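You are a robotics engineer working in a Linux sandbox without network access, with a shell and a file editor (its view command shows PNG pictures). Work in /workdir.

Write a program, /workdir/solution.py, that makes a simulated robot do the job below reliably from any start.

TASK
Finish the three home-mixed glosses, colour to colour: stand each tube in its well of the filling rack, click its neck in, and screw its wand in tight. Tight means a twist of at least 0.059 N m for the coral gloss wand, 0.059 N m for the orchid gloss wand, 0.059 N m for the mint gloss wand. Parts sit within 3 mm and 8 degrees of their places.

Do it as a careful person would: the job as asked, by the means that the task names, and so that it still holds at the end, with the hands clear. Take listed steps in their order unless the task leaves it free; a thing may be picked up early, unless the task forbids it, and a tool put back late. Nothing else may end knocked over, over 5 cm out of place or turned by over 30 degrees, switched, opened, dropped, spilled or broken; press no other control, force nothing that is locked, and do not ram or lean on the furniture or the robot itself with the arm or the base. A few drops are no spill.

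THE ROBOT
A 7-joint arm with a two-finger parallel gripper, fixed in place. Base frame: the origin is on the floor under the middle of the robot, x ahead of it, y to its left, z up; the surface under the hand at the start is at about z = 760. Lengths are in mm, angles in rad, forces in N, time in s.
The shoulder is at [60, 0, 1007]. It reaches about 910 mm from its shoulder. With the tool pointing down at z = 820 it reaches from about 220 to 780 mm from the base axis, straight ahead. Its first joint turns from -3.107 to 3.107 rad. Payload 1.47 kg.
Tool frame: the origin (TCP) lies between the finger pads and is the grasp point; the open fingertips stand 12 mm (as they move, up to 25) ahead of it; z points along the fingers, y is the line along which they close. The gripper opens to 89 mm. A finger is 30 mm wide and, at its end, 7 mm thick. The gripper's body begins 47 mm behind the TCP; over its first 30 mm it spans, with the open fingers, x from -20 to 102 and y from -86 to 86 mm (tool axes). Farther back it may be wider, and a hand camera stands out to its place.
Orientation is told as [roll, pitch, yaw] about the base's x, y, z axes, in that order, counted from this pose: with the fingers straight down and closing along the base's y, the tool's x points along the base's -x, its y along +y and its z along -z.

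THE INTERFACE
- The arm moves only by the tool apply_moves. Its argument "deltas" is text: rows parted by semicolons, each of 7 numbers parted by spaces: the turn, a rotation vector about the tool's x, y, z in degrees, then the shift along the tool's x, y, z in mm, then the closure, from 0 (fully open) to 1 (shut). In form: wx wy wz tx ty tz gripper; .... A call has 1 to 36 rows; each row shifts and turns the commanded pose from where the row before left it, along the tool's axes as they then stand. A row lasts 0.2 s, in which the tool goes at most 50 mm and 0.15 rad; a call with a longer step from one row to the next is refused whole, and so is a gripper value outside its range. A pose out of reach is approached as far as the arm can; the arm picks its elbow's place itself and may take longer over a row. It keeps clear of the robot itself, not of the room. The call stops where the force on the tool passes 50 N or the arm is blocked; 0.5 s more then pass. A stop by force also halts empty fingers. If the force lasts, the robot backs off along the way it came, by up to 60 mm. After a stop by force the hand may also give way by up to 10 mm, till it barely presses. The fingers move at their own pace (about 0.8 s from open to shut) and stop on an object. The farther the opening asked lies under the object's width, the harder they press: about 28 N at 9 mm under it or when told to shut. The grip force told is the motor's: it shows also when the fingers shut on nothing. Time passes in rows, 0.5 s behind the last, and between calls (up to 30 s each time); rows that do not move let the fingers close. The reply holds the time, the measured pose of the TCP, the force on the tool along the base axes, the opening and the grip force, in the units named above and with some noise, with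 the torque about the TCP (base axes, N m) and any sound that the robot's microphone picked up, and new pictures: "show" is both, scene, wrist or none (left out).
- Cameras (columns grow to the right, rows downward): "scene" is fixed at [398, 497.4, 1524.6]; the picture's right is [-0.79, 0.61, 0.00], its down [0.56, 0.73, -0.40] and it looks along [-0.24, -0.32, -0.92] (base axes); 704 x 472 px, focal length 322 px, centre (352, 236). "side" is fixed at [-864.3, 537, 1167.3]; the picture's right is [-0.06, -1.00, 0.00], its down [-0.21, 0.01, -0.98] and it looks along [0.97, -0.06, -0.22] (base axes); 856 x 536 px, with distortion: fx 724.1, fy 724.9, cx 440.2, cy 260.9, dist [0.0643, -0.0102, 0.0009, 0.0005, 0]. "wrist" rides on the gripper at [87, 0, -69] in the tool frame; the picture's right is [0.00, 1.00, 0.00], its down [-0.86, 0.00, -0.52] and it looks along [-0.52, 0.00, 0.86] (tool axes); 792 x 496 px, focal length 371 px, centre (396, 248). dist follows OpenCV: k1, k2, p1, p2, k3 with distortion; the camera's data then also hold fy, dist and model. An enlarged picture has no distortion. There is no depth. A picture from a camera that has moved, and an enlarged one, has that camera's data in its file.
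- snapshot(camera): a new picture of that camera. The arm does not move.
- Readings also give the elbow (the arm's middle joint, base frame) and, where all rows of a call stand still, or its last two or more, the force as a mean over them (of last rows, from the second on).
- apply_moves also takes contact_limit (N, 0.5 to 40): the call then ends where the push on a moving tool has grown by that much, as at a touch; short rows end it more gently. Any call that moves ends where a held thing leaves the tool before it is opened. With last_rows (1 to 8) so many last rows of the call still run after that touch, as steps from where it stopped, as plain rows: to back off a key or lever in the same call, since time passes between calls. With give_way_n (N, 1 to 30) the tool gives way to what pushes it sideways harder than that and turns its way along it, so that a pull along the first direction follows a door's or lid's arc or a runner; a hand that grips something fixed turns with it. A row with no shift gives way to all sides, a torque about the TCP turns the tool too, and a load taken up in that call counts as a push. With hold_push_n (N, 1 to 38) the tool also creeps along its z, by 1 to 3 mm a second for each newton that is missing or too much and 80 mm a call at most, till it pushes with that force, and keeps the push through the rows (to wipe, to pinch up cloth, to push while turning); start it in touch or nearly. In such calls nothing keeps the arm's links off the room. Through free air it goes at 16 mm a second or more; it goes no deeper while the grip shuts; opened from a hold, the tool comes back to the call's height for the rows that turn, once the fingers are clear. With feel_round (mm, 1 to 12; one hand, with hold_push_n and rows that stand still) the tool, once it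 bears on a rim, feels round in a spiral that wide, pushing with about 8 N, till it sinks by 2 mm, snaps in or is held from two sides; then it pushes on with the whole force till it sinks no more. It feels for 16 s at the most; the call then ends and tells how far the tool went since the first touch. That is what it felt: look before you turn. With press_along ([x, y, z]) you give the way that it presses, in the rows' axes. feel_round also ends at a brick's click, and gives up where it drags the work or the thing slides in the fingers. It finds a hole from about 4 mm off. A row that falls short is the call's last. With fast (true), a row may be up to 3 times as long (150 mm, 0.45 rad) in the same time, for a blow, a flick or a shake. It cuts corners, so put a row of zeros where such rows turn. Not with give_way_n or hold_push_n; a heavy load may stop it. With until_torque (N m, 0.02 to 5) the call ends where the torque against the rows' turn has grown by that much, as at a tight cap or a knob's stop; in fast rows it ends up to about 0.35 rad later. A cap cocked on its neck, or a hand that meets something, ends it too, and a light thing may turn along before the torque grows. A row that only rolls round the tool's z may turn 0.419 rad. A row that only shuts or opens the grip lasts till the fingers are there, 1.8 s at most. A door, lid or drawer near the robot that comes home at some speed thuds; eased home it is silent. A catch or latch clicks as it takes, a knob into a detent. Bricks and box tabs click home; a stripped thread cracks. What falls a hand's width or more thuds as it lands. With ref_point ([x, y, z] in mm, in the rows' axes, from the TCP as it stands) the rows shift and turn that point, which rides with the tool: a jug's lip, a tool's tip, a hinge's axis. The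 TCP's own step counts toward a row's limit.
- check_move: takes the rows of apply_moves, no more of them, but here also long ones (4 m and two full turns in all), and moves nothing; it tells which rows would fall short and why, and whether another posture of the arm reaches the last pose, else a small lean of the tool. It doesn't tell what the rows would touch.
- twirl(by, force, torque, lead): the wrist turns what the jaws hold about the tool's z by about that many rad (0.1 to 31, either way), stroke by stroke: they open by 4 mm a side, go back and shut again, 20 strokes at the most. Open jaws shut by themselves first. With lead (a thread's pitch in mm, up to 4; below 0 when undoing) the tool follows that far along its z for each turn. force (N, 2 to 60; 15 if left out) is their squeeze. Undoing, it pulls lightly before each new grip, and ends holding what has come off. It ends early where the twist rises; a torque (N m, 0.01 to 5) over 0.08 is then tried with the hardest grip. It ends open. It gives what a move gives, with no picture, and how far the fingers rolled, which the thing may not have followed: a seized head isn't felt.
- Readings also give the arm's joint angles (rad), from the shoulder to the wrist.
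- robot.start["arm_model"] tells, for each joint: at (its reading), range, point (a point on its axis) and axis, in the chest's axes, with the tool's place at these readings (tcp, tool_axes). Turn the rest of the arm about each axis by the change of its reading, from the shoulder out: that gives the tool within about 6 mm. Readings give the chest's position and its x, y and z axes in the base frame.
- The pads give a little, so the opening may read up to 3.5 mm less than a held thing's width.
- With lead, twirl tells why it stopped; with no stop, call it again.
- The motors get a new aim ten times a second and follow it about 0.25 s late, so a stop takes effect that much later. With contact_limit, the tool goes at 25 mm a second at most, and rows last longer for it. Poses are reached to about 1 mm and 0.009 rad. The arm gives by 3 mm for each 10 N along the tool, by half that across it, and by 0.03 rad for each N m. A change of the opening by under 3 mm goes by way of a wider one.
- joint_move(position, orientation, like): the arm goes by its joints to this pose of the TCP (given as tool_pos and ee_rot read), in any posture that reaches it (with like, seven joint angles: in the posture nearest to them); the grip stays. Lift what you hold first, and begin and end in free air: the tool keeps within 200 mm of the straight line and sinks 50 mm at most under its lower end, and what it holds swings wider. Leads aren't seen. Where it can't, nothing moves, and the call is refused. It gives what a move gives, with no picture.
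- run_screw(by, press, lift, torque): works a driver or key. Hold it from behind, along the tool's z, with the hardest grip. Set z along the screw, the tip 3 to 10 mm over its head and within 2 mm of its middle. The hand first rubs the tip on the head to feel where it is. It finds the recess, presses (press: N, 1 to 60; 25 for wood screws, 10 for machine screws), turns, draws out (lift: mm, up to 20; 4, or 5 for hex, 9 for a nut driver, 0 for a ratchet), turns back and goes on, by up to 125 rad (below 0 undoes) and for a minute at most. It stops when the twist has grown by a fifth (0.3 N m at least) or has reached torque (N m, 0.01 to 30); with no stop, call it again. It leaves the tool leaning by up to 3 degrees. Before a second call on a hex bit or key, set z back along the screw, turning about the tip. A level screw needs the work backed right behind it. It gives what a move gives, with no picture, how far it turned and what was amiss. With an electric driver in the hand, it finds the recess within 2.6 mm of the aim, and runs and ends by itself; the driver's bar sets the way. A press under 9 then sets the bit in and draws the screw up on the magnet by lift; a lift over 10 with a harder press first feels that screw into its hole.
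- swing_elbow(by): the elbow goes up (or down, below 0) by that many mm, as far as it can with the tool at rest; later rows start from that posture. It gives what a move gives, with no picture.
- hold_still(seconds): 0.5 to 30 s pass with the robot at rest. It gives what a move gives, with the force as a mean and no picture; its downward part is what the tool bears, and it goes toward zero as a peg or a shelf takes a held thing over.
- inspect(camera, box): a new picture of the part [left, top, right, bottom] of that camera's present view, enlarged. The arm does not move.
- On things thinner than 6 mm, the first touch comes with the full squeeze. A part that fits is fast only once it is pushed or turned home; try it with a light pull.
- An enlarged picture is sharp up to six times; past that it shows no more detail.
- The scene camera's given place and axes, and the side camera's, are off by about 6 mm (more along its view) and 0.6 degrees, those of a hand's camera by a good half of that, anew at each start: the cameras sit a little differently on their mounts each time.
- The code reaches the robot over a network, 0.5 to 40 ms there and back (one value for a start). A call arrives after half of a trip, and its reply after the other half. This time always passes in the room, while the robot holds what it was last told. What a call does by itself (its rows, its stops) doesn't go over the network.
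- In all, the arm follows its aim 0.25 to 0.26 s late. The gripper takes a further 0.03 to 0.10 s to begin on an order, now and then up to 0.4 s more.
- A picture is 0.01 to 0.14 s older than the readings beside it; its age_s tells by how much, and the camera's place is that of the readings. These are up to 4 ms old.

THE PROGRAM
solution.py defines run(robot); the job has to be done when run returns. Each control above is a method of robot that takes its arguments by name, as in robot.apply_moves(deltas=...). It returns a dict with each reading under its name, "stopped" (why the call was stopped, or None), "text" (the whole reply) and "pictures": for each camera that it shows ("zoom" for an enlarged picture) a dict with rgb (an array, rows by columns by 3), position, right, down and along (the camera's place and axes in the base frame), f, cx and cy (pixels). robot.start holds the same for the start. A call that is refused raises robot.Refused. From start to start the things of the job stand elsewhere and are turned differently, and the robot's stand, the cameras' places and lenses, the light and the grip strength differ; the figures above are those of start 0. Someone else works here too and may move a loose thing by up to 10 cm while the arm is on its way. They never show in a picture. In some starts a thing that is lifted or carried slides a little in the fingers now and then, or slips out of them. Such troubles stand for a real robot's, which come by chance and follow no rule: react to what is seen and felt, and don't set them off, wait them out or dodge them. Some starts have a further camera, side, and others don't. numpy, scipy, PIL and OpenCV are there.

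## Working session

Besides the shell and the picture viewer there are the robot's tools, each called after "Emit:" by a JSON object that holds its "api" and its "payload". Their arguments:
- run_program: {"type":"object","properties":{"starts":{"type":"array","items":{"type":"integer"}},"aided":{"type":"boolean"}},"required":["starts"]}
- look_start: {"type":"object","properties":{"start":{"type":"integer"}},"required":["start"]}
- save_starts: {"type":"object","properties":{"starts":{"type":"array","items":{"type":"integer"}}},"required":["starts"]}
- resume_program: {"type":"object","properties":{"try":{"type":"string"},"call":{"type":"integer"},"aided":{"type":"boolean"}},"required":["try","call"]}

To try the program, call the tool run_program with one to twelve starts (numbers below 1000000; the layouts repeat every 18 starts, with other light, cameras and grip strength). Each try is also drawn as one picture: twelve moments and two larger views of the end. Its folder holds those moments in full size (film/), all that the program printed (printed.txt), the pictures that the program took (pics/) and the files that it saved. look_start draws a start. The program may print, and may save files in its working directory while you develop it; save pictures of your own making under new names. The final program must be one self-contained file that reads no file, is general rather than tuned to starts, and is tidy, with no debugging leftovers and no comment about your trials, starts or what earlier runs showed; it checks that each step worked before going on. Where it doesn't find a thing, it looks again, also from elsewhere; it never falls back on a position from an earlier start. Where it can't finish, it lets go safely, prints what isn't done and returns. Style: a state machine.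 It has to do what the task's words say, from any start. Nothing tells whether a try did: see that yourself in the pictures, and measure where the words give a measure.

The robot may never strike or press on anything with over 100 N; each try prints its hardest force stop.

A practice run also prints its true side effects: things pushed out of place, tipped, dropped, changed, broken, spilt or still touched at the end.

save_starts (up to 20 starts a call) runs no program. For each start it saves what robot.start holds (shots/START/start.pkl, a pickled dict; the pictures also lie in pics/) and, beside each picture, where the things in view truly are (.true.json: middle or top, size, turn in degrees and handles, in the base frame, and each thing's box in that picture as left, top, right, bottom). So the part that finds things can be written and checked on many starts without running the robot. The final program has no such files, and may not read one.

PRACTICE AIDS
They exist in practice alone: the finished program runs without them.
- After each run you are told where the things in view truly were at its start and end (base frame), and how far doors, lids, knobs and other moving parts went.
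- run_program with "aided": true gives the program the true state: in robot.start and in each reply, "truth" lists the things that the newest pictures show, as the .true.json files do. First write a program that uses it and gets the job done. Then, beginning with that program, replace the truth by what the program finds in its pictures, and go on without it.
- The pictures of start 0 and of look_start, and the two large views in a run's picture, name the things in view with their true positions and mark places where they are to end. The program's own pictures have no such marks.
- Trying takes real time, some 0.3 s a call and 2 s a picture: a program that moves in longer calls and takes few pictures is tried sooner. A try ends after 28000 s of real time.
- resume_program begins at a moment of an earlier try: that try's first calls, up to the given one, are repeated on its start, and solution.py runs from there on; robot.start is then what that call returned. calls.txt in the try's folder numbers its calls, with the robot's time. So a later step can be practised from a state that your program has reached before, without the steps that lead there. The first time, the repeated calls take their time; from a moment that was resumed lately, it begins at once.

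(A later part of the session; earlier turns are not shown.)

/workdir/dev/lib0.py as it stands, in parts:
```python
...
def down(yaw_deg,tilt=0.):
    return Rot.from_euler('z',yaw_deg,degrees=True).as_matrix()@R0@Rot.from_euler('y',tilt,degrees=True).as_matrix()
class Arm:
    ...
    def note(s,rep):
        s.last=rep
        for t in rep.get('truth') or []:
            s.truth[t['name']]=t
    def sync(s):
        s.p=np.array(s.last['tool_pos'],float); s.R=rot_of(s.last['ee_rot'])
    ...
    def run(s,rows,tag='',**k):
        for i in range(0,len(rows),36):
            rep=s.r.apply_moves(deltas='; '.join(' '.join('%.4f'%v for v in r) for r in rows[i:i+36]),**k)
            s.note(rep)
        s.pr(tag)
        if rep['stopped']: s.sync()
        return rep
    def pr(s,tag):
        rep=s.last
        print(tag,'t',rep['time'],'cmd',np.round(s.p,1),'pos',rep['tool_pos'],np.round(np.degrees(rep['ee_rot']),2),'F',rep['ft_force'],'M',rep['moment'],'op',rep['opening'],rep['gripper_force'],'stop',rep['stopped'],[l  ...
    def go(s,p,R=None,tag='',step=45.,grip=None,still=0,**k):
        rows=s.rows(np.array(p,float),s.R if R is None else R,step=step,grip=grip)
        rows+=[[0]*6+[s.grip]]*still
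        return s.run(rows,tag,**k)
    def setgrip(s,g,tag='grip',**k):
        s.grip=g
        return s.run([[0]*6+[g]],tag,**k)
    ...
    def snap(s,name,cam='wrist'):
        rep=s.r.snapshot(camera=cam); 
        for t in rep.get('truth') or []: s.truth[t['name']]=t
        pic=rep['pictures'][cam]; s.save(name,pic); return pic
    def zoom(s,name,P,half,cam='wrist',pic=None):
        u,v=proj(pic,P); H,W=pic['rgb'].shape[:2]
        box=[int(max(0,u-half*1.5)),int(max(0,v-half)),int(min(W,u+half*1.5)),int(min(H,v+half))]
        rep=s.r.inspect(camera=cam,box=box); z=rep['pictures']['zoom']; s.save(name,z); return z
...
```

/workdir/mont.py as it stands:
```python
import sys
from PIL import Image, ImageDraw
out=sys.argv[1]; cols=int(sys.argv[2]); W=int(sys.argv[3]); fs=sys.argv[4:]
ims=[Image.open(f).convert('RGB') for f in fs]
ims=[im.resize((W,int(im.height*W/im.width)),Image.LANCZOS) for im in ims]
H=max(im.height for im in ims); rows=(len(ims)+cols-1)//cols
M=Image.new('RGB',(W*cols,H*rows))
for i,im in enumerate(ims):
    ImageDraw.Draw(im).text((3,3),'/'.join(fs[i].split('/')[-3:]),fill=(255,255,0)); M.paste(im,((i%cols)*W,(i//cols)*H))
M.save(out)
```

Emit:
{"api": "run_program", "payload": {"starts": [0], "aided": true}}

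```text
start 0: the program ran to its end; ended at 45 s after 38 calls; force stops 0; side effects: none; picture: runs/004_start0/film.png
truly, at the start (base frame, mm): coral gloss tube middle [126.0, 585.0, 795.0], turned -19.0 degrees; orchid gloss tube middle [179.0, 567.0, 795.0], turned -19.0 degrees; mint gloss tube middle [73.0, 603.0, 795.0], turned -19.0 degrees; coral gloss neck middle [161.0, 514.0, 782.0], turned -19.0 degrees; coral gloss wand middle [453.0, 295.0, 815.0], turned -38.0 degrees; orchid gloss neck middle [55.0, 550.0, 782.0], turned -19.0 degrees; orchid gloss wand middle [540.0, 224.0, 815.0], turned -38.0 degrees; mint gloss neck middle [108.0, 532.0, 782.0], turned -19.0 degrees; mint gloss wand middle [497.0, 259.0, 815.0], turned -38.0 degrees; tube board middle [117.0, 558.0, 768.0], turned -19.0 degrees; filling rack middle [322.0, 393.0, 777.0], turned -45.0 degrees
truly, at the end (base frame, mm): coral gloss tube middle [284.0, 443.0, 797.0], turned -45.0 degrees; orchid gloss tube middle [179.0, 567.0, 795.0], turned -19.0 degrees; mint gloss tube middle [73.0, 603.0, 795.0], turned -19.0 degrees; coral gloss neck middle [161.0, 514.0, 782.0], turned -19.0 degrees; coral gloss wand middle [453.0, 295.0, 815.0], turned -38.0 degrees; orchid gloss neck middle [55.0, 550.0, 782.0], turned -19.0 degrees; orchid gloss wand middle [540.0, 224.0, 815.0], turned -38.0 degrees; mint gloss neck middle [108.0, 532.0, 782.0], turned -19.0 degrees; mint gloss wand middle [497.0, 259.0, 815.0], turned -38.0 degrees; filling rack middle [322.0, 393.0, 777.0], turned -45.0 degrees; tube board middle [117.0, 558.0, 768.0], turned -19.0 degrees; peach mini lip gloss middle [337.0, 639.0, 767.0], turned 6.0 degrees; pink mini lip gloss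 middle [352.0, 640.0, 766.0], turned 6.0 degrees; dusty rose lip gloss middle [364.0, 652.0, 767.0], turned 5.0 degrees; pearl lip oil middle [408.0, 633.0, 769.0], turned 5.0 degrees; plum lip gloss middle [380.0, 648.0, 767.0], turned 5.0 degrees
 0.02, 0.0] op 0.0 22.5 stop None []
grip t 25.6 cmd [230. 340. 820.] pos [230.8, 339.8, 820.3] [  0.23   0.   -45.09] F [-0.3, -0.8, 0.8] M [0.03, -0.03, -0.02] op 36.8 0.0 stop None []
 t 26.6 cmd [230. 340. 900.] pos [230.5, 339.8, 898.7] [  0.4    0.06 -45.09] F [0.1, 0.0, -0.3] M [-0.02, -0.01, -0.02] op 36.8 0.1 stop None []
fix t 29.1 cmd [126. 585. 880.] pos [124.7, 585.2, 878.2] [   0.23   -0.11 -108.8 ] F [0.3, -1.1, 0.4] M [-0.01, -0.01, 0.0] op 36.8 0.0 stop None []
fix t 30.0 cmd [126. 585. 880.] pos [126.6, 584.1, 880.8] [  -0.23    0.   -109.09] F [0.3, 0.7, 1.1] M [0.02, -0.02, -0.02] op 36.8 0.1 stop None []
 t 32.5 cmd [126. 585. 830.] pos [126.9, 584.6, 831.7] [  -0.23    0.   -109.09] F [-0.6, 0.8, 0.1] M [0.01, 0.03, -0.01] op 36.8 0.1 stop None []
grip t 33.7 cmd [126. 585. 830.] pos [126.9, 584.6, 831.9] [  -0.23    0.   -109.09] F [-0.3, -0.4, 0.2] M [0.0, 0.0, 0.04] op 22.2 27.7 stop None []
     ['mean force: [-0.21, 0.11, 0.29]']
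 t 35.4 cmd [126. 585. 900.] pos [126.1, 584.3, 901.5] [  -0.23    0.   -109.09] F [-0.2, 0.7, -0.4] M [-0.02, -0.01, 0.0] op 22.2 27.8 stop None []
fix t 38.0 cmd [284.1 443.3 866. ] pos [285.3, 441.0, 865.8] [ 1.100e-01 -1.100e-01 -1.351e+02] F [0.2, -0.8, -0.6] M [-0.04, 0.02, 0.01] op 22.2 27.9 stop None []
fix t 38.9 cmd [284.1 443.3 866. ] pos [283.9, 444.1, 866.4] [  -0.4    -0.23 -135.1 ] F [0.0, -0.2, 0.1] M [0.0, -0.02, 0.0] op 22.2 28.1 stop None []
insert t 41.6 cmd [284.1 443.3 820. ] pos [284.6, 444.1, 858.0] [  -0.29   -0.17 -135.1 ] F [2.2, -0.7, 0.5] M [-0.04, -0.08, 0.01] op 22.2 27.6 stop stopped in row 7: the force on the tool changed by as much as was asked; the commanded pose now lies on the row's line, as far along as the tool got []
     ["stopped in row 7: the force on the tool changed by as much as was asked; the commanded pose now lies on the row's line, as far along as the tool got"]
still t 42.8 cmd [284.6 444.1 858. ] pos [284.2, 444.3, 858.3] [  -0.23   -0.17 -135.1 ] F [1.5, -2.4, 0.0] M [-0.12, -0.11, 0.01] op 22.2 28.4 stop None []
grip t 43.9 cmd [284.6 444.1 858. ] pos [283.2, 444.9, 858.2] [  -0.23   -0.17 -135.1 ] F [0.2, 1.0, 0.2] M [-0.02, 0.0, 0.01] op 37.4 0.2 stop None []
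 t 44.7 cmd [284.1 443.3 900. ] pos [281.6, 442.8, 900.0] [  -0.23    0.   -134.99] F [-0.7, -0.1, 0.0] M [0.0, -0.05, 0.01] op 37.4 0.0 stop None []
{'name': 'coral gloss tube', 'centre': [284.0, 443.0, 797.0], 'size': [22.0, 22.0, 58.0], 'yaw': -45.0, 'tilt': 0, 'foot_top_z': [768.0, 826.0]}
```

```bash
cd /workdir/runs/004_start0; cut -c1-200 printed.txt | head -28;  python3 ../../mont.py /workdir/m.png 2 640 tube_in.png tube_in_z.png tube_over_z.png tube_set_z.png
```

```text
 t 2.5 cmd [230. 340. 820.] pos [229.9, 339.8, 819.3] [  0.     0.   -45.21] F [-0.4, 0.6, 0.2] M [0.03, 0.0, -0.01] op 88.8 0.1 stop None []
grip t 3.9 cmd [230. 340. 820.] pos [229.7, 339.9, 819.3] [  0.11   0.   -45.09] F [-1.0, -0.8, 0.6] M [-0.01, -0.03, 0.0] op 21.8 0.0 stop None []
 t 4.6 cmd [230. 340. 795.] pos [229.5, 340.2, 794.8] [  0.     0.   -45.15] F [-0.5, -0.6, -0.2] M [0.01, 0.02, 0.02] op 21.8 0.0 stop None []
touch t 6.8 cmd [230. 340. 770.] pos [230.4, 339.9, 785.4] [  0.     0.   -45.09] F [-0.3, -1.1, 0.8] M [-0.03, 0.01, 0.0] op 22.0 0.1 stop stopped in row 8: the force on the tool changed by as much a
     ["stopped in row 8: the force on the tool changed by as much as was asked; the commanded pose now lies on the row's line, as far along as the tool got"]
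still t 8.0 cmd [230.4 339.9 785.4] pos [230.5, 339.9, 785.4] [  0.11   0.   -45.09] F [0.1, -0.2, -0.2] M [-0.03, 0.04, -0.03] op 21.5 0.4 stop None []
still t 9.2 cmd [230.4 339.9 785.4] pos [230.5, 340.0, 785.4] [  0.11   0.   -45.09] F [-0.6, 0.2, 0.0] M [-0.03, -0.01, 0.0] op 21.5 0.1 stop None []
 t 9.9 cmd [230. 340. 820.] pos [229.9, 338.9, 819.3] [  0.11   0.   -45.09] F [-0.2, -1.2, 0.3] M [-0.02, 0.0, 0.01] op 21.5 0.0 stop None []
grip t 10.9 cmd [230. 340. 820.] pos [230.2, 339.2, 819.7] [  0.11   0.   -45.09] F [-0.2, -1.2, 0.3] M [0.01, 0.0, 0.02] op 35.5 0.1 stop None []
 t 11.6 cmd [230. 340. 795.] pos [229.9, 340.4, 795.3] [  0.11   0.   -45.21] F [0.7, 1.1, -0.3] M [-0.03, 0.01, -0.02] op 35.5 0.0 stop None []
touch t 14.0 cmd [230. 340. 770.] pos [230.1, 340.6, 784.5] [  0.11   0.   -45.09] F [0.2, 0.1, 0.7] M [0.03, 0.0, 0.01] op 35.5 0.2 stop stopped in row 9: the force on the tool changed by as much as 
     ["stopped in row 9: the force on the tool changed by as much as was asked; the commanded pose now lies on the row's line, as far along as the tool got"]
still t 15.1 cmd [230.1 340.6 784.5] pos [230.0, 340.5, 784.5] [  0.11   0.   -45.09] F [-0.8, -0.2, 0.4] M [0.0, -0.02, 0.02] op 35.5 0.0 stop None []
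still t 16.3 cmd [230.1 340.6 784.5] pos [230.0, 340.5, 784.5] [  0.11   0.   -45.09] F [-1.0, 0.3, 0.6] M [0.0, -0.01, -0.02] op 35.5 0.0 stop None []
 t 17.2 cmd [230. 340. 820.] pos [229.2, 339.2, 820.6] [  0.23   0.   -45.09] F [0.1, -0.4, -0.7] M [0.02, -0.03, 0.01] op 35.5 0.1 stop None []
grip t 18.3 cmd [230. 340. 820.] pos [229.2, 339.2, 820.5] [  0.11   0.   -45.09] F [0.5, -0.7, 0.0] M [-0.01, -0.01, 0.02] op 0.0 22.6 stop None []
 t 19.1 cmd [230. 340. 795.] pos [230.3, 339.2, 795.4] [  0.11   0.   -45.21] F [1.0, 0.9, 0.2] M [0.02, -0.02, 0.01] op 0.0 22.9 stop None []
touch t 21.4 cmd [230. 340. 770.] pos [230.2, 339.7, 784.3] [  0.11   0.   -45.09] F [0.5, -0.8, 0.0] M [-0.02, 0.0, 0.02] op 0.0 23.0 stop stopped in row 9: the force on the tool changed by as much a
     ["stopped in row 9: the force on the tool changed by as much as was asked; the commanded pose now lies on the row's line, as far along as the tool got"]
still t 22.6 cmd [230.2 339.7 784.3] pos [230.3, 339.7, 784.3] [  0.11   0.   -45.09] F [0.5, -0.4, 0.3] M [0.03, 0.02, 0.01] op 0.0 22.6 stop None []
still t 23.7 cmd [230.2 339.7 784.3] pos [230.3, 339.7, 784.3] [  0.11   0.   -45.09] F [0.3, -0.5, -0.2] M [-0.02, 0.0, 0.02] op 0.0 22.1 stop None []
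 t 24.4 cmd [230. 340. 820.] pos [230.7, 339.6, 820.2] [  0.23   0.   -45.09] F [0.2, 0.2, 0.3] M [-0.01, 0.02, 0.0] op 0.0 22.5 stop None []
grip t 25.6 cmd [230. 340. 820.] pos [230.8, 339.8, 820.3] [  0.23   0.   -45.09] F [-0.3, -0.8, 0.8] M [0.03, -0.03, -0.02] op 36.8 0.0 stop None []
 t 26.6 cmd [230. 340. 900.] pos [230.5, 339.8, 898.7] [  0.4    0.06 -45.09] F [0.1, 0.0, -0.3] M [-0.02, -0.01, -0.02] op 36.8 0.1 stop None []
fix t 29.1 cmd [126. 585. 880.] pos [124.7, 585.2, 878.2] [   0.23   -0.11 -108.8 ] F [0.3, -1.1, 0.4] M [-0.01, -0.01, 0.0] op 36.8 0.0 stop None []
fix t 30.0 cmd [126. 585. 880.] pos [126.6, 584.1, 880.8] [  -0.23    0.   -109.09] F [0.3, 0.7, 1.1] M [0.02, -0.02, -0.02] op 36.8 0.1 stop None []
 t 32.5 cmd [126. 585. 830.] pos [126.9, 584.6, 831.7] [  -0.23    0.   -109.09] F [-0.6, 0.8, 0.1] M [0.01, 0.03, -0.01] op 36.8 0.1 stop None []
grip t 33.7 cmd [126. 585. 830.] pos [126.9, 584.6, 831.9] [  -0.23    0.   -109.09] F [-0.3, -0.4, 0.2] M [0.0, 0.0, 0.04] op 22.2 27.7 stop None []
```

View /workdir/m.png

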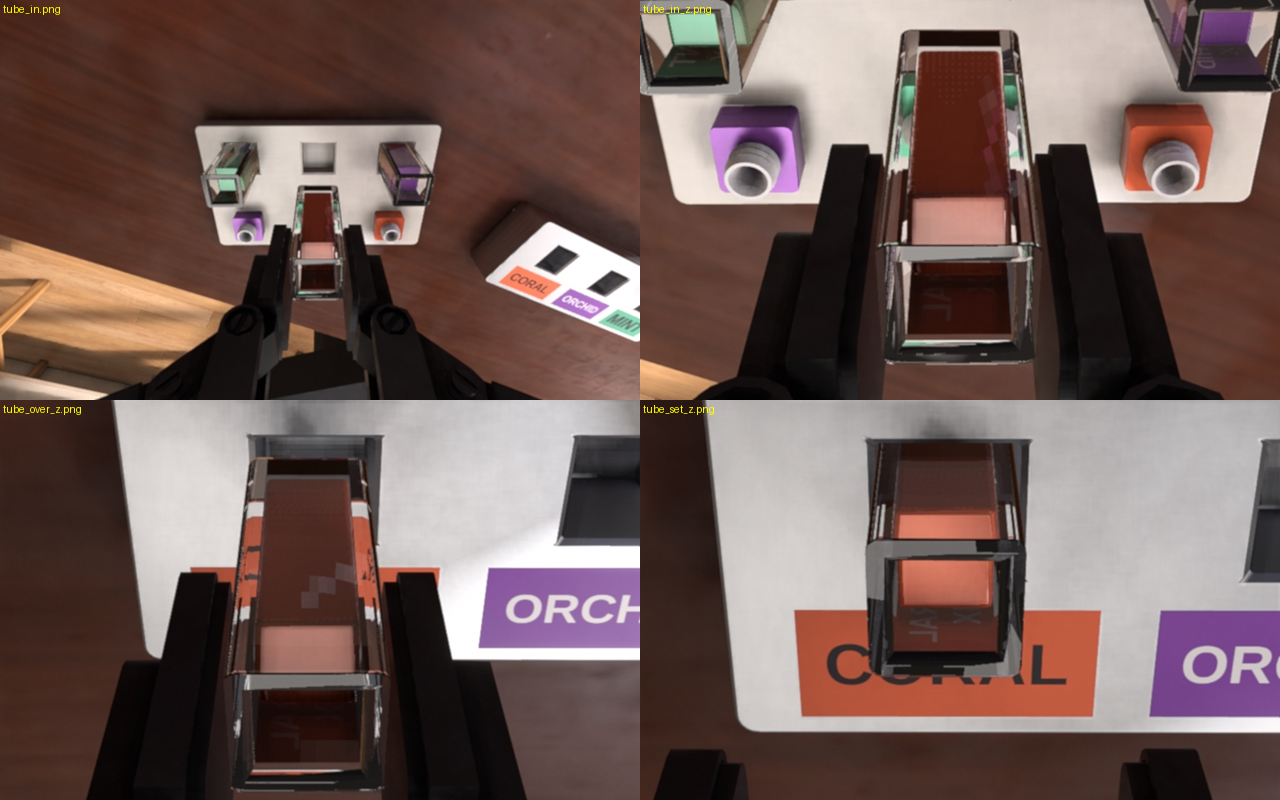

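```bash
cd /workdir; cat > dev/e4.py <<'E'
def run(robot):
    a=Arm(robot); a.pr=lambda t:None
    a.go([400,400,900],down(-135),still=2)
    p0=np.array(a.last['tool_pos']);
    def show(tag):
        print(tag,'%.1f'%a.last['time'],np.round(a.p-[400,400,900],1),np.round(np.array(a.last['tool_pos'])-a.p,1),a.last['ee_rot'],a.last['joint angles'][:4])
    show('s')
    for i in range(3): a.go(a.p); show('zero')
    for i in range(6): a.go(a.p+[.3,0,0]); show('+x')
    for i in range(6): a.go(a.p+[-.3,0,0]); show('-x')
    for i in range(4): a.go(a.p+[0,1,0]); show('+y')
    for i in range(4): a.go(a.p+[0,-1,0]); show('-y')
    for i in range(6): a.go(a.p+[0,0,-3]); show('-z')
    for i in range(3):
        a.go(a.p+[0,0,30]); show('+Z'); a.go(a.p+[0,0,-30]); show('-Z')
    for i in range(3):
        a.go(a.p+[-100,100,30]); show('+B'); a.go(a.p+[100,-100,-30]); show('-B')
    for i in range(3):
        a.go(a.p+[0,0,30],step=3); show('+Zs'); a.go(a.p+[0,0,-30],step=3,contact_limit=5); show('-Zs')
    for i in range(3): a.note(robot.hold_still(seconds=1)); show('hold')
E
cat dev/lib0.py dev/e4.py > solution.py
```

```text
(no output)
```

Emit:
{"api": "run_program", "payload": {"starts": [0]}}

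```text
start 0: the program ran to its end; ended at 59 s after 51 calls; force stops 0; side effects: none; picture: runs/005_start0/film.png
truly, at the start (base frame, mm): coral gloss tube middle [126.0, 585.0, 795.0], turned -19.0 degrees; orchid gloss tube middle [179.0, 567.0, 795.0], turned -19.0 degrees; mint gloss tube middle [73.0, 603.0, 795.0], turned -19.0 degrees; coral gloss neck middle [161.0, 514.0, 782.0], turned -19.0 degrees; coral gloss wand middle [453.0, 295.0, 815.0], turned -38.0 degrees; orchid gloss neck middle [55.0, 550.0, 782.0], turned -19.0 degrees; orchid gloss wand middle [540.0, 224.0, 815.0], turned -38.0 degrees; mint gloss neck middle [108.0, 532.0, 782.0], turned -19.0 degrees; mint gloss wand middle [497.0, 259.0, 815.0], turned -38.0 degrees; tube board middle [117.0, 558.0, 768.0], turned -19.0 degrees; filling rack middle [322.0, 393.0, 777.0], turned -45.0 degrees
truly, at the end (base frame, mm): coral gloss tube middle [126.0, 585.0, 795.0], turned -19.0 degrees; orchid gloss tube middle [179.0, 567.0, 795.0], turned -19.0 degrees; mint gloss tube middle [73.0, 603.0, 795.0], turned -19.0 degrees; coral gloss neck middle [161.0, 514.0, 782.0], turned -19.0 degrees; coral gloss wand middle [453.0, 295.0, 815.0], turned -38.0 degrees; orchid gloss neck middle [55.0, 550.0, 782.0], turned -19.0 degrees; orchid gloss wand middle [540.0, 224.0, 815.0], turned -38.0 degrees; mint gloss neck middle [108.0, 532.0, 782.0], turned -19.0 degrees; mint gloss wand middle [497.0, 259.0, 815.0], turned -38.0 degrees; filling rack middle [322.0, 393.0, 777.0], turned -45.0 degrees; nude lip gloss middle [526.0, 364.0, 767.0], turned -129.0 degrees; slim cherry lipstick middle [506.0, 513.0, 766.0], turned 23.0 degrees; wand block middle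 [497.0, 259.0, 791.0], turned -39.0 degrees; clear lip gloss middle [570.0, 426.0, 767.0], turned -139.0 degrees; nude lip gloss wand middle [541.0, 352.0, 767.0], turned -129.0 degrees; coral lip gloss wand middle [588.0, 428.0, 767.0], turned 41.0 degrees
358] [1.222, 0.272, -0.386, 1.932]
-z 23.3 [ 0.  0. -6.] [ 0.1 -0.1 -0.7] [-0.003, 0.002, -2.358] [1.22, 0.276, -0.384, 1.936]
-z 24.0 [ 0.  0. -9.] [ 0.3  0.  -0.6] [-0.003, 0.002, -2.358] [1.22, 0.279, -0.382, 1.939]
-z 24.8 [  0.   0. -12.] [ 0.4  0.2 -0.5] [-0.003, 0.002, -2.358] [1.218, 0.284, -0.38, 1.943]
-z 25.5 [  0.   0. -15.] [ 0.2 -0.1 -0.4] [-0.003, 0.002, -2.358] [1.216, 0.288, -0.38, 1.946]
-z 26.3 [  0.   0. -18.] [ 0.4  0.1 -0.8] [-0.003, 0.002, -2.358] [1.215, 0.295, -0.377, 1.95]
+Z 27.2 [ 0.  0. 12.] [ 1.   0.6 -0.6] [-0.003, 0.003, -2.358] [1.215, 0.253, -0.379, 1.909]
-Z 27.9 [  0.   0. -18.] [ 0.6 -0.3 -0.1] [-0.003, 0.003, -2.358] [1.203, 0.291, -0.365, 1.95]
+Z 28.7 [ 0.  0. 12.] [-0.4  0.  -1.3] [-0.003, 0.003, -2.358] [1.204, 0.25, -0.367, 1.916]
-Z 29.6 [  0.   0. -18.] [ 0.2 -0.5 -1.1] [-0.003, 0.002, -2.358] [1.192, 0.29, -0.353, 1.951]
+Z 30.3 [ 0.  0. 12.] [ 0.   0.  -0.5] [-0.003, 0.003, -2.358] [1.192, 0.248, -0.353, 1.913]
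-Z 31.2 [  0.   0. -18.] [ 0.5  0.2 -1.5] [-0.003, 0.0, -2.358] [1.229, 0.297, -0.394, 1.948]
+B 32.6 [-100.  100.   12.] [0.  0.1 0. ] [-0.002, 0.002, -2.36] [1.379, 0.34, -0.29, 1.778]
-B 33.9 [  0.   0. -18.] [-0.9  0.6 -1.1] [-0.004, 0.002, -2.353] [1.189, 0.29, -0.347, 1.951]
+B 35.3 [-100.  100.   12.] [ 2.2 -0.7 -0.7] [0.002, 0.002, -2.358] [1.386, 0.346, -0.302, 1.777]
-B 36.8 [  0.   0. -18.] [ 0.4 -0.1  0.3] [-0.002, 0.002, -2.356] [1.199, 0.29, -0.36, 1.948]
+B 38.1 [-100.  100.   12.] [ 1.1  0.2 -0.3] [0.002, 0.002, -2.358] [1.398, 0.346, -0.312, 1.775]
-B 39.5 [  0.   0. -18.] [-0.3  1.6 -0.7] [-0.003, 0.002, -2.354] [1.208, 0.295, -0.367, 1.944]
+Zs 42.0 [ 0.  0. 12.] [ 0.7  0.5 -0.1] [-0.002, 0.002, -2.356] [1.208, 0.251, -0.37, 1.909]
-Zs 44.6 [  0.   0. -18.] [ 0.9  0.  -0.5] [-0.002, 0.002, -2.356] [1.194, 0.291, -0.356, 1.948]
+Zs 47.1 [ 0.  0. 12.] [ 0.6  0.1 -1.1] [-0.002, 0.002, -2.356] [1.196, 0.251, -0.356, 1.911]
-Zs 49.7 [  0.   0. -18.] [ 0.5  0.2 -0.9] [-0.002, 0.002, -2.356] [1.23, 0.295, -0.394, 1.948]
+Zs 52.2 [ 0.  0. 12.] [-0.2  0.3 -0.1] [-0.002, 0.004, -2.356] [1.23, 0.251, -0.394, 1.911]
-Zs 54.8 [  0.   0. -18.] [ 0.5  0.1 -0.6] [-0.002, 0.002, -2.356] [1.218, 0.295, -0.38, 1.948]
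hold 56.3 [  0.   0. -18.] [ 0.5  0.2 -0.3] [-0.002, 0.002, -2.356] [1.218, 0.293, -0.38, 1.948]
hold 57.9 [  0.   0. -18.] [ 0.6  0.1 -0.3] [-0.002, 0.002, -2.356] [1.218, 0.293, -0.38, 1.948]
hold 59.4 [  0.   0. -18.] [ 0.6  0.1 -0.3] [-0.002, 0.002, -2.356] [1.218, 0.293, -0.38, 1.948]
```

```bash
cd /workdir/runs/005_start0; cut -c1-200 printed.txt
```

```text
s 4.4 [0. 0. 0.] [ 0.7  0.3 -0.2] [-0.003, 0.002, -2.358] [1.225, 0.269, -0.391, 1.925]
zero 5.2 [0. 0. 0.] [ 0.6  0.4 -0.1] [-0.003, 0.002, -2.358] [1.225, 0.269, -0.389, 1.927]
zero 5.9 [0. 0. 0.] [ 0.6  0.4 -0.1] [-0.003, 0.002, -2.358] [1.225, 0.269, -0.389, 1.927]
zero 6.7 [0. 0. 0.] [ 0.6  0.4 -0.1] [-0.003, 0.002, -2.358] [1.225, 0.269, -0.389, 1.927]
+x 7.4 [0.3 0.  0. ] [ 0.3  0.4 -0.1] [-0.003, 0.002, -2.358] [1.225, 0.269, -0.389, 1.927]
+x 8.2 [0.6 0.  0. ] [ 0.5  1.2 -0.3] [-0.003, 0.002, -2.358] [1.223, 0.272, -0.389, 1.922]
+x 8.9 [0.9 0.  0. ] [ 1.   0.6 -0.3] [-0.003, 0.002, -2.358] [1.223, 0.272, -0.389, 1.922]
+x 9.7 [1.2 0.  0. ] [ 0.6  0.7 -0.4] [-0.003, 0.002, -2.358] [1.223, 0.272, -0.389, 1.922]
+x 10.4 [1.5 0.  0. ] [ 0.3  0.7 -0.4] [-0.003, 0.002, -2.358] [1.223, 0.272, -0.389, 1.922]
+x 11.2 [1.8 0.  0. ] [-0.   0.7 -0.4] [-0.003, 0.002, -2.358] [1.223, 0.272, -0.389, 1.922]
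-x 11.9 [1.5 0.  0. ] [ 0.3  0.7 -0.4] [-0.003, 0.002, -2.358] [1.223, 0.272, -0.389, 1.922]
-x 12.7 [1.2 0.  0. ] [ 0.6  0.7 -0.4] [-0.003, 0.002, -2.358] [1.223, 0.272, -0.389, 1.922]
-x 13.4 [0.9 0.  0. ] [ 0.9  0.7 -0.4] [-0.003, 0.002, -2.358] [1.223, 0.272, -0.389, 1.922]
-x 14.2 [0.6 0.  0. ] [ 0.6 -0.2 -0.3] [-0.003, 0.003, -2.358] [1.223, 0.269, -0.391, 1.925]
-x 14.9 [0.3 0.  0. ] [ 1.  -0.2 -0.4] [-0.003, 0.002, -2.358] [1.223, 0.269, -0.391, 1.925]
-x 15.7 [0. 0. 0.] [ 0.4  0.6 -0.3] [-0.003, 0.002, -2.358] [1.225, 0.269, -0.389, 1.925]
+y 16.4 [0. 1. 0.] [ 1.   0.2 -0.3] [-0.003, 0.002, -2.358] [1.223, 0.272, -0.389, 1.922]
+y 17.2 [0. 2. 0.] [ 0.1 -0.1 -0.3] [-0.003, 0.002, -2.358] [1.225, 0.272, -0.387, 1.922]
+y 17.9 [0. 3. 0.] [ 0.9 -0.1 -0.6] [-0.003, 0.002, -2.358] [1.223, 0.276, -0.387, 1.916]
+y 18.7 [0. 4. 0.] [ 0.7  0.2 -0.5] [-0.003, 0.002, -2.358] [1.225, 0.279, -0.386, 1.913]
-y 19.4 [0. 3. 0.] [ 0.2  0.5 -0.2] [-0.003, 0.003, -2.358] [1.225, 0.274, -0.386, 1.918]
-y 20.3 [0. 2. 0.] [ 0.9  0.9 -0.1] [-0.003, 0.002, -2.358] [1.223, 0.276, -0.387, 1.916]
-y 21.0 [0. 1. 0.] [ 0.9  0.  -0.1] [-0.003, 0.003, -2.358] [1.222, 0.271, -0.387, 1.923]
-y 21.8 [0. 0. 0.] [ 0.1  0.2 -0.1] [-0.003, 0.002, -2.358] [1.223, 0.267, -0.387, 1.927]
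-z 22.5 [ 0.  0. -3.] [ 0.1  0.  -0.6] [-0.003, 0.002, -2.358] [1.222, 0.272, -0.386, 1.932]
-z 23.3 [ 0.  0. -6.] [ 0.1 -0.1 -0.7] [-0.003, 0.002, -2.358] [1.22, 0.276, -0.384, 1.936]
-z 24.0 [ 0.  0. -9.] [ 0.3  0.  -0.6] [-0.003, 0.002, -2.358] [1.22, 0.279, -0.382, 1.939]
-z 24.8 [  0.   0. -12.] [ 0.4  0.2 -0.5] [-0.003, 0.002, -2.358] [1.218, 0.284, -0.38, 1.943]
-z 25.5 [  0.   0. -15.] [ 0.2 -0.1 -0.4] [-0.003, 0.002, -2.358] [1.216, 0.288, -0.38, 1.946]
-z 26.3 [  0.   0. -18.] [ 0.4  0.1 -0.8] [-0.003, 0.002, -2.358] [1.215, 0.295, -0.377, 1.95]
+Z 27.2 [ 0.  0. 12.] [ 1.   0.6 -0.6] [-0.003, 0.003, -2.358] [1.215, 0.253, -0.379, 1.909]
-Z 27.9 [  0.   0. -18.] [ 0.6 -0.3 -0.1] [-0.003, 0.003, -2.358] [1.203, 0.291, -0.365, 1.95]
+Z 28.7 [ 0.  0. 12.] [-0.4  0.  -1.3] [-0.003, 0.003, -2.358] [1.204, 0.25, -0.367, 1.916]
-Z 29.6 [  0.   0. -18.] [ 0.2 -0.5 -1.1] [-0.003, 0.002, -2.358] [1.192, 0.29, -0.353, 1.951]
+Z 30.3 [ 0.  0. 12.] [ 0.   0.  -0.5] [-0.003, 0.003, -2.358] [1.192, 0.248, -0.353, 1.913]
-Z 31.2 [  0.   0. -18.] [ 0.5  0.2 -1.5] [-0.003, 0.0, -2.358] [1.229, 0.297, -0.394, 1.948]
+B 32.6 [-100.  100.   12.] [0.  0.1 0. ] [-0.002, 0.002, -2.36] [1.379, 0.34, -0.29, 1.778]
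-B 33.9 [  0.   0. -18.] [-0.9  0.6 -1.1] [-0.004, 0.002, -2.353] [1.189, 0.29, -0.347, 1.951]
+B 35.3 [-100.  100.   12.] [ 2.2 -0.7 -0.7] [0.002, 0.002, -2.358] [1.386, 0.346, -0.302, 1.777]
-B 36.8 [  0.   0. -18.] [ 0.4 -0.1  0.3] [-0.002, 0.002, -2.356] [1.199, 0.29, -0.36, 1.948]
+B 38.1 [-100.  100.   12.] [ 1.1  0.2 -0.3] [0.002, 0.002, -2.358] [1.398, 0.346, -0.312, 1.775]
-B 39.5 [  0.   0. -18.] [-0.3  1.6 -0.7] [-0.003, 0.002, -2.354] [1.208, 0.295, -0.367, 1.944]
+Zs 42.0 [ 0.  0. 12.] [ 0.7  0.5 -0.1] [-0.002, 0.002, -2.356] [1.208, 0.251, -0.37, 1.909]
-Zs 44.6 [  0.   0. -18.] [ 0.9  0.  -0.5] [-0.002, 0.002, -2.356] [1.194, 0.291, -0.356, 1.948]
+Zs 47.1 [ 0.  0. 12.] [ 0.6  0.1 -1.1] [-0.002, 0.002, -2.356] [1.196, 0.251, -0.356, 1.911]
-Zs 49.7 [  0.   0. -18.] [ 0.5  0.2 -0.9] [-0.002, 0.002, -2.356] [1.23, 0.295, -0.394, 1.948]
+Zs 52.2 [ 0.  0. 12.] [-0.2  0.3 -0.1] [-0.002, 0.004, -2.356] [1.23, 0.251, -0.394, 1.911]
-Zs 54.8 [  0.   0. -18.] [ 0.5  0.1 -0.6] [-0.002, 0.002, -2.356] [1.218, 0.295, -0.38, 1.948]
hold 56.3 [  0.   0. -18.] [ 0.5  0.2 -0.3] [-0.002, 0.002, -2.356] [1.218, 0.293, -0.38, 1.948]
hold 57.9 [  0.   0. -18.] [ 0.6  0.1 -0.3] [-0.002, 0.002, -2.356] [1.218, 0.293, -0.38, 1.948]
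hold 59.4 [  0.   0. -18.] [ 0.6  0.1 -0.3] [-0.002, 0.002, -2.356] [1.218, 0.293, -0.38, 1.948]
```

```bash
cd /workdir; python3 - <<'E'
s=open('dev/lib0.py').read()
s=s.replace("""        if rep['stopped']: s.sync()
""","""        if rep['stopped']:
            m=np.array(rep['tool_pos']); s.p[2]=m[2]
        elif not k.get('hold_push_n') and np.linalg.norm(rep['ft_force'])<2: s.p+=.3*(np.array(rep['tool_pos'])-s.p)
        else: s.p[2]=rep['tool_pos'][2]-.3*max(0,rep['ft_force'][2])
""")
s=s.replace("""rep['gripper_force'],'stop',rep['stopped'],[l for l in rep['text'].split('\\n') if 'sound' in l])""","""rep['gripper_force'],[l[:230] for l in rep['text'].split('\\n') if l.split(':')[0] not in ('time','tool_pos','ee_rot','ft_force','moment','opening','gripper_force','elbow','chest position','chest axes','joint angles') and 'joints allow' not in l])""")
s=s.replace("np.round(np.degrees(rep['ee_rot']),2)","[round(float(v),1) for v in np.degrees(rep['ee_rot'])]").replace("'cmd',np.round(s.p,1),","")
open('dev/lib0.py','w').write(s)
E
cat > dev/e5.py <<'E'
def run(robot):
    a=Arm(robot); T=a.truth
    def c(n): return np.array(T[n]['centre'],float)
    def fix(p,R,tag='fix'):
        a.go(p,R,tag,still=1); a.go(p,R,tag,still=1)
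    def tr(n): print('   TRUTH',T[n])
    a.setgrip(0.58)
    yb=-19-90
    t=c('coral gloss tube')
    fix([t[0],t[1],880],down(yb))
    a.go([t[0],t[1],830],step=10,contact_limit=3); a.setgrip(1)
    a.go([t[0],t[1],900],step=15)
    u=np.array([1,-1,0])/2**.5; v=np.array([1,1,0])/2**.5
    w=np.array([321.6,393.05,0])-62*u+9*v
    fix([w[0],w[1],866],down(-135))
    a.go([w[0],w[1],825],step=2,contact_limit=12,tag='insert')
    a.run([[0]*6+[1]]*3,'still')
    a.setgrip(0.58); a.go([w[0],w[1],900])
    t=c('coral gloss neck')
    fix([t[0],t[1],870],down(yb))
    a.go([t[0],t[1],803],step=10,contact_limit=3); a.setgrip(1)
    a.go([t[0],t[1],890],step=15)
    pic=a.snap('neck_in'); a.zoom('neck_in_z',a.p+[0,0,-20],50,pic=pic); tr('coral gloss neck')
    fix([w[0],w[1],868],down(-135))
    pic=a.snap('neck_over'); a.zoom('neck_over_z',a.p+[0,0,-30],70,pic=pic); tr('coral gloss neck')
    a.go([w[0],w[1],845],step=1,contact_limit=8,tag='neck')
    for i in range(10):
        a.go([w[0],w[1],a.p[2]-1.5],tag='push',still=1)
        if 'click' in a.last['text'] or a.last['ft_force'][2]>35: break
    a.run([[0]*6+[1]]*3,'still')
    a.go(a.p+[0,0,.3*a.last['ft_force'][2]])
    a.setgrip(0.58); a.go([w[0],w[1],900]); pic=a.snap('neck_set'); a.zoom('neck_set_z',[w[0],w[1],830],60,pic=pic); tr('coral gloss neck')
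    t=c('coral gloss wand')
    a.go([w[0],w[1],920])
    fix([t[0],t[1],920],down(-128))
    a.go([t[0],t[1],862],step=10,contact_limit=3); a.setgrip(1)
    a.go([t[0],t[1],955],step=15)
    pic=a.snap('wand_in'); a.zoom('wand_in_z',a.p+[0,0,-45],85,pic=pic); tr('coral gloss wand')
    s=robot.start['pictures']['side']; a.zoom('wand_side',a.p+[0,0,-45],45,cam='side',pic=s)
    fix([w[0],w[1],945],down(-135))
    pic=a.snap('wand_over'); a.zoom('wand_over_z',a.p+[0,0,-50],85,pic=pic); tr('coral gloss wand')
    a.go([w[0],w[1],865],step=2,contact_limit=5,tag='wand')
    a.run([[0]*6+[1]]*3,'still'); a.snap('x'); tr('coral gloss wand')
    for i in range(2):
        a.note(robot.twirl(by=12,lead=2,torque=0.075)); a.pr('twirl'); a.snap('x'); tr('coral gloss wand')
    a.sync(); a.setgrip(.55); a.go(a.p+[0,0,50])
    pic=a.snap('wand_set'); a.zoom('wand_set_z',[w[0],w[1],850],60,pic=pic); a.zoom('wand_set_side',[w[0],w[1],830],45,cam='side',pic=s)
E
cat dev/lib0.py dev/e5.py > solution.py
```

```text
(no output)
```

Emit:
{"api": "run_program", "payload": {"starts": [0], "aided": true}}

```text
start 0: the program ran to its end; ended at 142 s after 66 calls; force stops 0; side effects: none; picture: runs/006_start0/film.png
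truly, at the start (base frame, mm): coral gloss tube middle [126.0, 585.0, 795.0], turned -19.0 degrees; orchid gloss tube middle [179.0, 567.0, 795.0], turned -19.0 degrees; mint gloss tube middle [73.0, 603.0, 795.0], turned -19.0 degrees; coral gloss neck middle [161.0, 514.0, 782.0], turned -19.0 degrees; coral gloss wand middle [453.0, 295.0, 815.0], turned -38.0 degrees; orchid gloss neck middle [55.0, 550.0, 782.0], turned -19.0 degrees; orchid gloss wand middle [540.0, 224.0, 815.0], turned -38.0 degrees; mint gloss neck middle [108.0, 532.0, 782.0], turned -19.0 degrees; mint gloss wand middle [497.0, 259.0, 815.0], turned -38.0 degrees; tube board middle [117.0, 558.0, 768.0], turned -19.0 degrees; filling rack middle [322.0, 393.0, 777.0], turned -45.0 degrees
truly, at the end (base frame, mm): coral gloss tube middle [284.0, 443.0, 797.0], turned -45.0 degrees; orchid gloss tube middle [179.0, 566.0, 795.0], turned -19.0 degrees; mint gloss tube middle [73.0, 603.0, 795.0], turned -19.0 degrees; coral gloss neck middle [284.0, 443.0, 832.0], turned -44.0 degrees; coral gloss wand middle [284.0, 443.0, 831.0], turned -43.0 degrees; orchid gloss neck middle [55.0, 550.0, 782.0], turned -19.0 degrees; orchid gloss wand middle [540.0, 224.0, 815.0], turned -38.0 degrees; mint gloss neck middle [108.0, 531.0, 782.0], turned -19.0 degrees; mint gloss wand middle [497.0, 259.0, 815.0], turned -38.0 degrees; filling rack middle [322.0, 393.0, 777.0], turned -45.0 degrees; tube board middle [117.0, 558.0, 768.0], turned -19.0 degrees; peach mini lip gloss middle [337.0, 639.0, 767.0], turned 6.0 degrees; pink mini lip gloss middle [352.0, 640.0, 766.0], turned 6.0 degrees; dusty rose lip gloss middle [364.0, 652.0, 767.0], turned 5.0 degrees; pearl lip oil middle [408.0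, 633.0, 769.0], turned 5.0 degrees; plum lip gloss middle [380.0, 648.0, 767.0], turned 5.0 degrees
-0.02] op 37.6 0.0 []
 t 60.2 pos [452.7, 295.1, 860.5] [-0.2, -0.1, -127.9] F [0.8, 0.1, 0.3] M [0.01, 0.02, 0.0] op 37.6 0.0 []
grip t 61.4 pos [452.7, 295.1, 860.6] [-0.2, -0.1, -127.9] F [0.3, 0.0, -0.6] M [0.01, 0.03, 0.0] op 20.8 28.0 ['mean force: [-0.24, 0.03, 0.3]']
 t 63.3 pos [452.7, 295.2, 955.5] [-0.2, -0.1, -127.9] F [-0.5, 0.7, -0.7] M [0.04, 0.02, 0.0] op 20.8 28.2 []
   TRUTH {'name': 'coral gloss wand', 'centre': [453.0, 296.0, 910.0], 'size': [21.0, 21.0, 90.0], 'yaw': -38.0, 'tilt': 0, 'foot_top_z': [865.0, 955.0]}
fix t 66.3 pos [284.4, 443.7, 943.3] [0.1, 0.0, -134.8] F [0.0, 0.7, -0.8] M [-0.01, -0.03, -0.03] op 20.8 27.8 []
fix t 67.2 pos [284.5, 443.8, 944.6] [0.1, 0.1, -134.8] F [-0.2, -0.1, 0.4] M [-0.01, -0.02, 0.01] op 20.8 27.8 []
   TRUTH {'name': 'coral gloss wand', 'centre': [285.0, 444.0, 899.0], 'size': [21.0, 21.0, 90.0], 'yaw': -45.0, 'tilt': 0, 'foot_top_z': [854.0, 944.0]}
wand t 76.7 pos [284.2, 443.1, 881.1] [0.1, 0.0, -134.8] F [-0.9, 0.9, -0.3] M [-0.03, 0.03, 0.01] op 20.8 28.4 ["stopped in row 3: the force on the tool changed by as much as was asked; the commanded pose now lies on the row's line, as far along as the tool got"]
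still t 77.8 pos [284.1, 443.1, 881.1] [0.1, 0.0, -134.8] F [0.6, -1.8, 0.5] M [-0.01, -0.02, 0.04] op 20.8 27.9 ['mean force: [-0.1, -0.39, 0.29]']
   TRUTH {'name': 'coral gloss wand', 'centre': [285.0, 443.0, 836.0], 'size': [21.0, 21.0, 90.0], 'yaw': -45.0, 'tilt': 0, 'foot_top_z': [791.0, 881.0]}
twirl t 118.7 pos [283.1, 442.7, 877.4] [-0.1, 0.1, 77.5] F [0.3, 0.3, -0.3] M [-0.02, 0.04, 0.03] op 31.9 0.2 ['mean force: [-0.42, -0.16, 0.06]', 'fingers rolled: 12.008', 'strokes: 5']
   TRUTH {'name': 'coral gloss wand', 'centre': [284.0, 443.0, 831.0], 'size': [21.0, 21.0, 90.0], 'yaw': -12.0, 'tilt': 0, 'foot_top_z': [786.0, 876.0]}
twirl t 138.6 pos [282.8, 443.0, 877.4] [0.0, 0.3, -132.0] F [0.1, -0.4, 1.1] M [-0.01, 0.02, -0.02] op 31.9 0.0 ['mean force: [-0.06, 0.08, -0.22]', 'fingers rolled: 0.367', 'strokes: 2', 'stopped: the twist at the wrist rose to the torque asked for']
   TRUTH {'name': 'coral gloss wand', 'centre': [284.0, 443.0, 831.0], 'size': [21.0, 21.0, 90.0], 'yaw': -43.0, 'tilt': 0, 'foot_top_z': [786.0, 876.0]}
grip t 140.2 pos [282.8, 443.0, 877.4] [0.0, 0.3, -132.0] F [0.4, 0.9, -0.7] M [0.02, -0.03, -0.03] op 40.0 0.2 ['mean force: [0.14, 0.18, -0.28]']
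 t 141.2 pos [282.8, 442.5, 927.2] [0.0, 0.3, -132.0] F [0.4, 0.3, -0.3] M [0.0, -0.01, -0.01] op 39.6 0.1 []
```

```bash
cd /workdir/runs/006_start0; cut -c1-420 printed.txt | grep -v '^fix\|^ t' | head -32;  python3 ../../mont.py /workdir/m.png 3 600 neck_in_z.png neck_over_z.png neck_set_z.png wand_in_z.png wand_side.png wand_over_z.png wand_set_z.png wand_set_side.png
```

```text
grip t 1.4 pos [35.4, 505.7, 1101.9] [0.0, 0.0, 0.0] F [0.6, 0.1, 0.5] M [-0.02, 0.02, 0.0] op 38.2 0.0 ['mean force: [0.15, -0.09, -0.36]']
grip t 9.7 pos [126.7, 585.0, 830.7] [0.2, -0.1, -109.0] F [-0.6, -0.4, 0.8] M [-0.06, -0.03, -0.01] op 21.7 28.1 ['mean force: [0.33, 0.31, -0.03]']
insert t 18.8 pos [284.4, 443.7, 832.7] [0.0, -0.1, -134.9] F [-0.2, -1.5, 1.0] M [-0.04, 0.0, -0.01] op 21.7 28.0 ["stopped in row 21: the force on the tool changed by as much as was asked; the commanded pose now lies on the row's line, as far along as the tool got"]
still t 19.9 pos [283.9, 442.7, 832.7] [0.0, -0.1, -134.9] F [0.5, 0.7, -0.1] M [-0.02, -0.01, 0.01] op 21.7 27.6 ['mean force: [-0.15, 0.08, 0.61]']
grip t 20.9 pos [283.9, 442.7, 832.7] [0.0, -0.1, -134.9] F [-0.2, 0.0, 0.1] M [0.01, 0.01, 0.0] op 37.3 0.1 ['mean force: [-0.08, 0.01, -0.2]']
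grip t 28.7 pos [160.9, 514.2, 802.9] [0.2, 0.2, -109.1] F [0.0, 0.4, -0.4] M [0.04, -0.01, -0.03] op 21.8 27.7 ['mean force: [0.04, 0.1, 0.05]']
   TRUTH {'name': 'coral gloss neck', 'centre': [161.0, 514.0, 868.0], 'size': [22.0, 22.0, 28.0], 'yaw': -19.0, 'tilt': 0, 'foot_top_z': [854.0, 883.0]}
   TRUTH {'name': 'coral gloss neck', 'centre': [284.0, 443.0, 847.0], 'size': [22.0, 22.0, 28.0], 'yaw': -45.0, 'tilt': 0, 'foot_top_z': [833.0, 861.0]}
neck t 39.0 pos [284.5, 443.7, 853.1] [0.0, -0.2, -134.8] F [0.4, -1.4, 1.1] M [-0.01, 0.0, -0.01] op 21.8 27.6 ['heard: snap', "stopped in row 21: the force on the tool changed by as much as was asked; the commanded pose now lies on the row's line, as far along as the tool got"]
push t 40.0 pos [284.6, 444.1, 853.0] [0.0, -0.2, -134.8] F [-1.2, -0.3, 3.8] M [-0.1, 0.02, -0.03] op 21.8 28.1 []
push t 40.9 pos [284.6, 444.0, 853.0] [0.0, 0.0, -134.8] F [-0.4, -1.0, 5.4] M [-0.03, -0.01, 0.02] op 21.8 27.7 []
push t 41.9 pos [284.7, 444.1, 852.9] [0.0, -0.1, -134.8] F [-0.4, -1.2, 9.3] M [-0.1, 0.07, 0.0] op 21.8 27.6 []
push t 42.8 pos [284.7, 444.2, 852.9] [0.0, -0.1, -134.8] F [-1.2, -3.6, 12.0] M [-0.22, 0.04, -0.05] op 21.8 28.4 []
push t 43.8 pos [284.7, 444.2, 852.9] [0.0, -0.1, -134.8] F [-1.7, -3.8, 13.5] M [-0.23, 0.03, -0.04] op 21.8 28.5 []
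push t 44.7 pos [284.6, 444.3, 852.9] [0.0, -0.2, -134.9] F [-2.1, -5.0, 16.9] M [-0.26, 0.1, -0.05] op 21.8 27.6 []
push t 45.7 pos [284.7, 444.4, 852.8] [0.0, -0.2, -134.8] F [-3.8, -7.7, 18.2] M [-0.31, 0.1, -0.05] op 21.8 27.8 []
push t 46.6 pos [284.8, 444.6, 852.8] [0.0, -0.2, -134.8] F [-4.7, -8.5, 22.7] M [-0.37, 0.14, -0.05] op 21.8 27.4 []
push t 47.6 pos [284.7, 444.6, 852.7] [-0.1, 0.0, -134.8] F [-2.6, -7.6, 23.1] M [-0.31, 0.13, -0.03] op 21.8 27.7 []
push t 48.5 pos [284.9, 444.8, 852.6] [-0.1, 0.1, -134.8] F [-3.9, -9.1, 26.3] M [-0.36, 0.1, 0.02] op 21.8 27.9 []
still t 49.7 pos [285.1, 445.0, 852.6] [-0.1, 0.1, -134.8] F [-3.9, -9.3, 26.7] M [-0.35, 0.13, 0.01] op 21.8 27.3 ['mean force: [-3.82, -9.12, 26.55]']
grip t 52.0 pos [284.8, 444.6, 852.9] [-0.1, 0.2, -134.8] F [-0.1, 0.1, -0.5] M [0.0, -0.04, -0.03] op 37.6 0.1 ['mean force: [0.11, -0.05, 0.15]']
   TRUTH {'name': 'coral gloss neck', 'centre': [284.0, 443.0, 832.0], 'size': [22.0, 22.0, 28.0], 'yaw': -45.0, 'tilt': 0, 'foot_top_z': [818.0, 846.0]}
grip t 61.4 pos [452.7, 295.1, 860.6] [-0.2, -0.1, -127.9] F [0.3, 0.0, -0.6] M [0.01, 0.03, 0.0] op 20.8 28.0 ['mean force: [-0.24, 0.03, 0.3]']
   TRUTH {'name': 'coral gloss wand', 'centre': [453.0, 296.0, 910.0], 'size': [21.0, 21.0, 90.0], 'yaw': -38.0, 'tilt': 0, 'foot_top_z': [865.0, 955.0]}
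   TRUTH {'name': 'coral gloss wand', 'centre': [285.0, 444.0, 899.0], 'size': [21.0, 21.0, 90.0], 'yaw': -45.0, 'tilt': 0, 'foot_top_z': [854.0, 944.0]}
wand t 76.7 pos [284.2, 443.1, 881.1] [0.1, 0.0, -134.8] F [-0.9, 0.9, -0.3] M [-0.03, 0.03, 0.01] op 20.8 28.4 ["stopped in row 3: the force on the tool changed by as much as was asked; the commanded pose now lies on the row's line, as far along as the tool got"]
still t 77.8 pos [284.1, 443.1, 881.1] [0.1, 0.0, -134.8] F [0.6, -1.8, 0.5] M [-0.01, -0.02, 0.04] op 20.8 27.9 ['mean force: [-0.1, -0.39, 0.29]']
   TRUTH {'name': 'coral gloss wand', 'centre': [285.0, 443.0, 836.0], 'size': [21.0, 21.0, 90.0], 'yaw': -45.0, 'tilt': 0, 'foot_top_z': [791.0, 881.0]}
twirl t 118.7 pos [283.1, 442.7, 877.4] [-0.1, 0.1, 77.5] F [0.3, 0.3, -0.3] M [-0.02, 0.04, 0.03] op 31.9 0.2 ['mean force: [-0.42, -0.16, 0.06]', 'fingers rolled: 12.008', 'strokes: 5']
   TRUTH {'name': 'coral gloss wand', 'centre': [284.0, 443.0, 831.0], 'size': [21.0, 21.0, 90.0], 'yaw': -12.0, 'tilt': 0, 'foot_top_z': [786.0, 876.0]}
twirl t 138.6 pos [282.8, 443.0, 877.4] [0.0, 0.3, -132.0] F [0.1, -0.4, 1.1] M [-0.01, 0.02, -0.02] op 31.9 0.0 ['mean force: [-0.06, 0.08, -0.22]', 'fingers rolled: 0.367', 'strokes: 2', 'stopped: the twist at the wrist rose to the torque asked for']
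   TRUTH {'name': 'coral gloss wand', 'centre': [284.0, 443.0, 831.0], 'size': [21.0, 21.0, 90.0], 'yaw': -43.0, 'tilt': 0, 'foot_top_z': [786.0, 876.0]}
```

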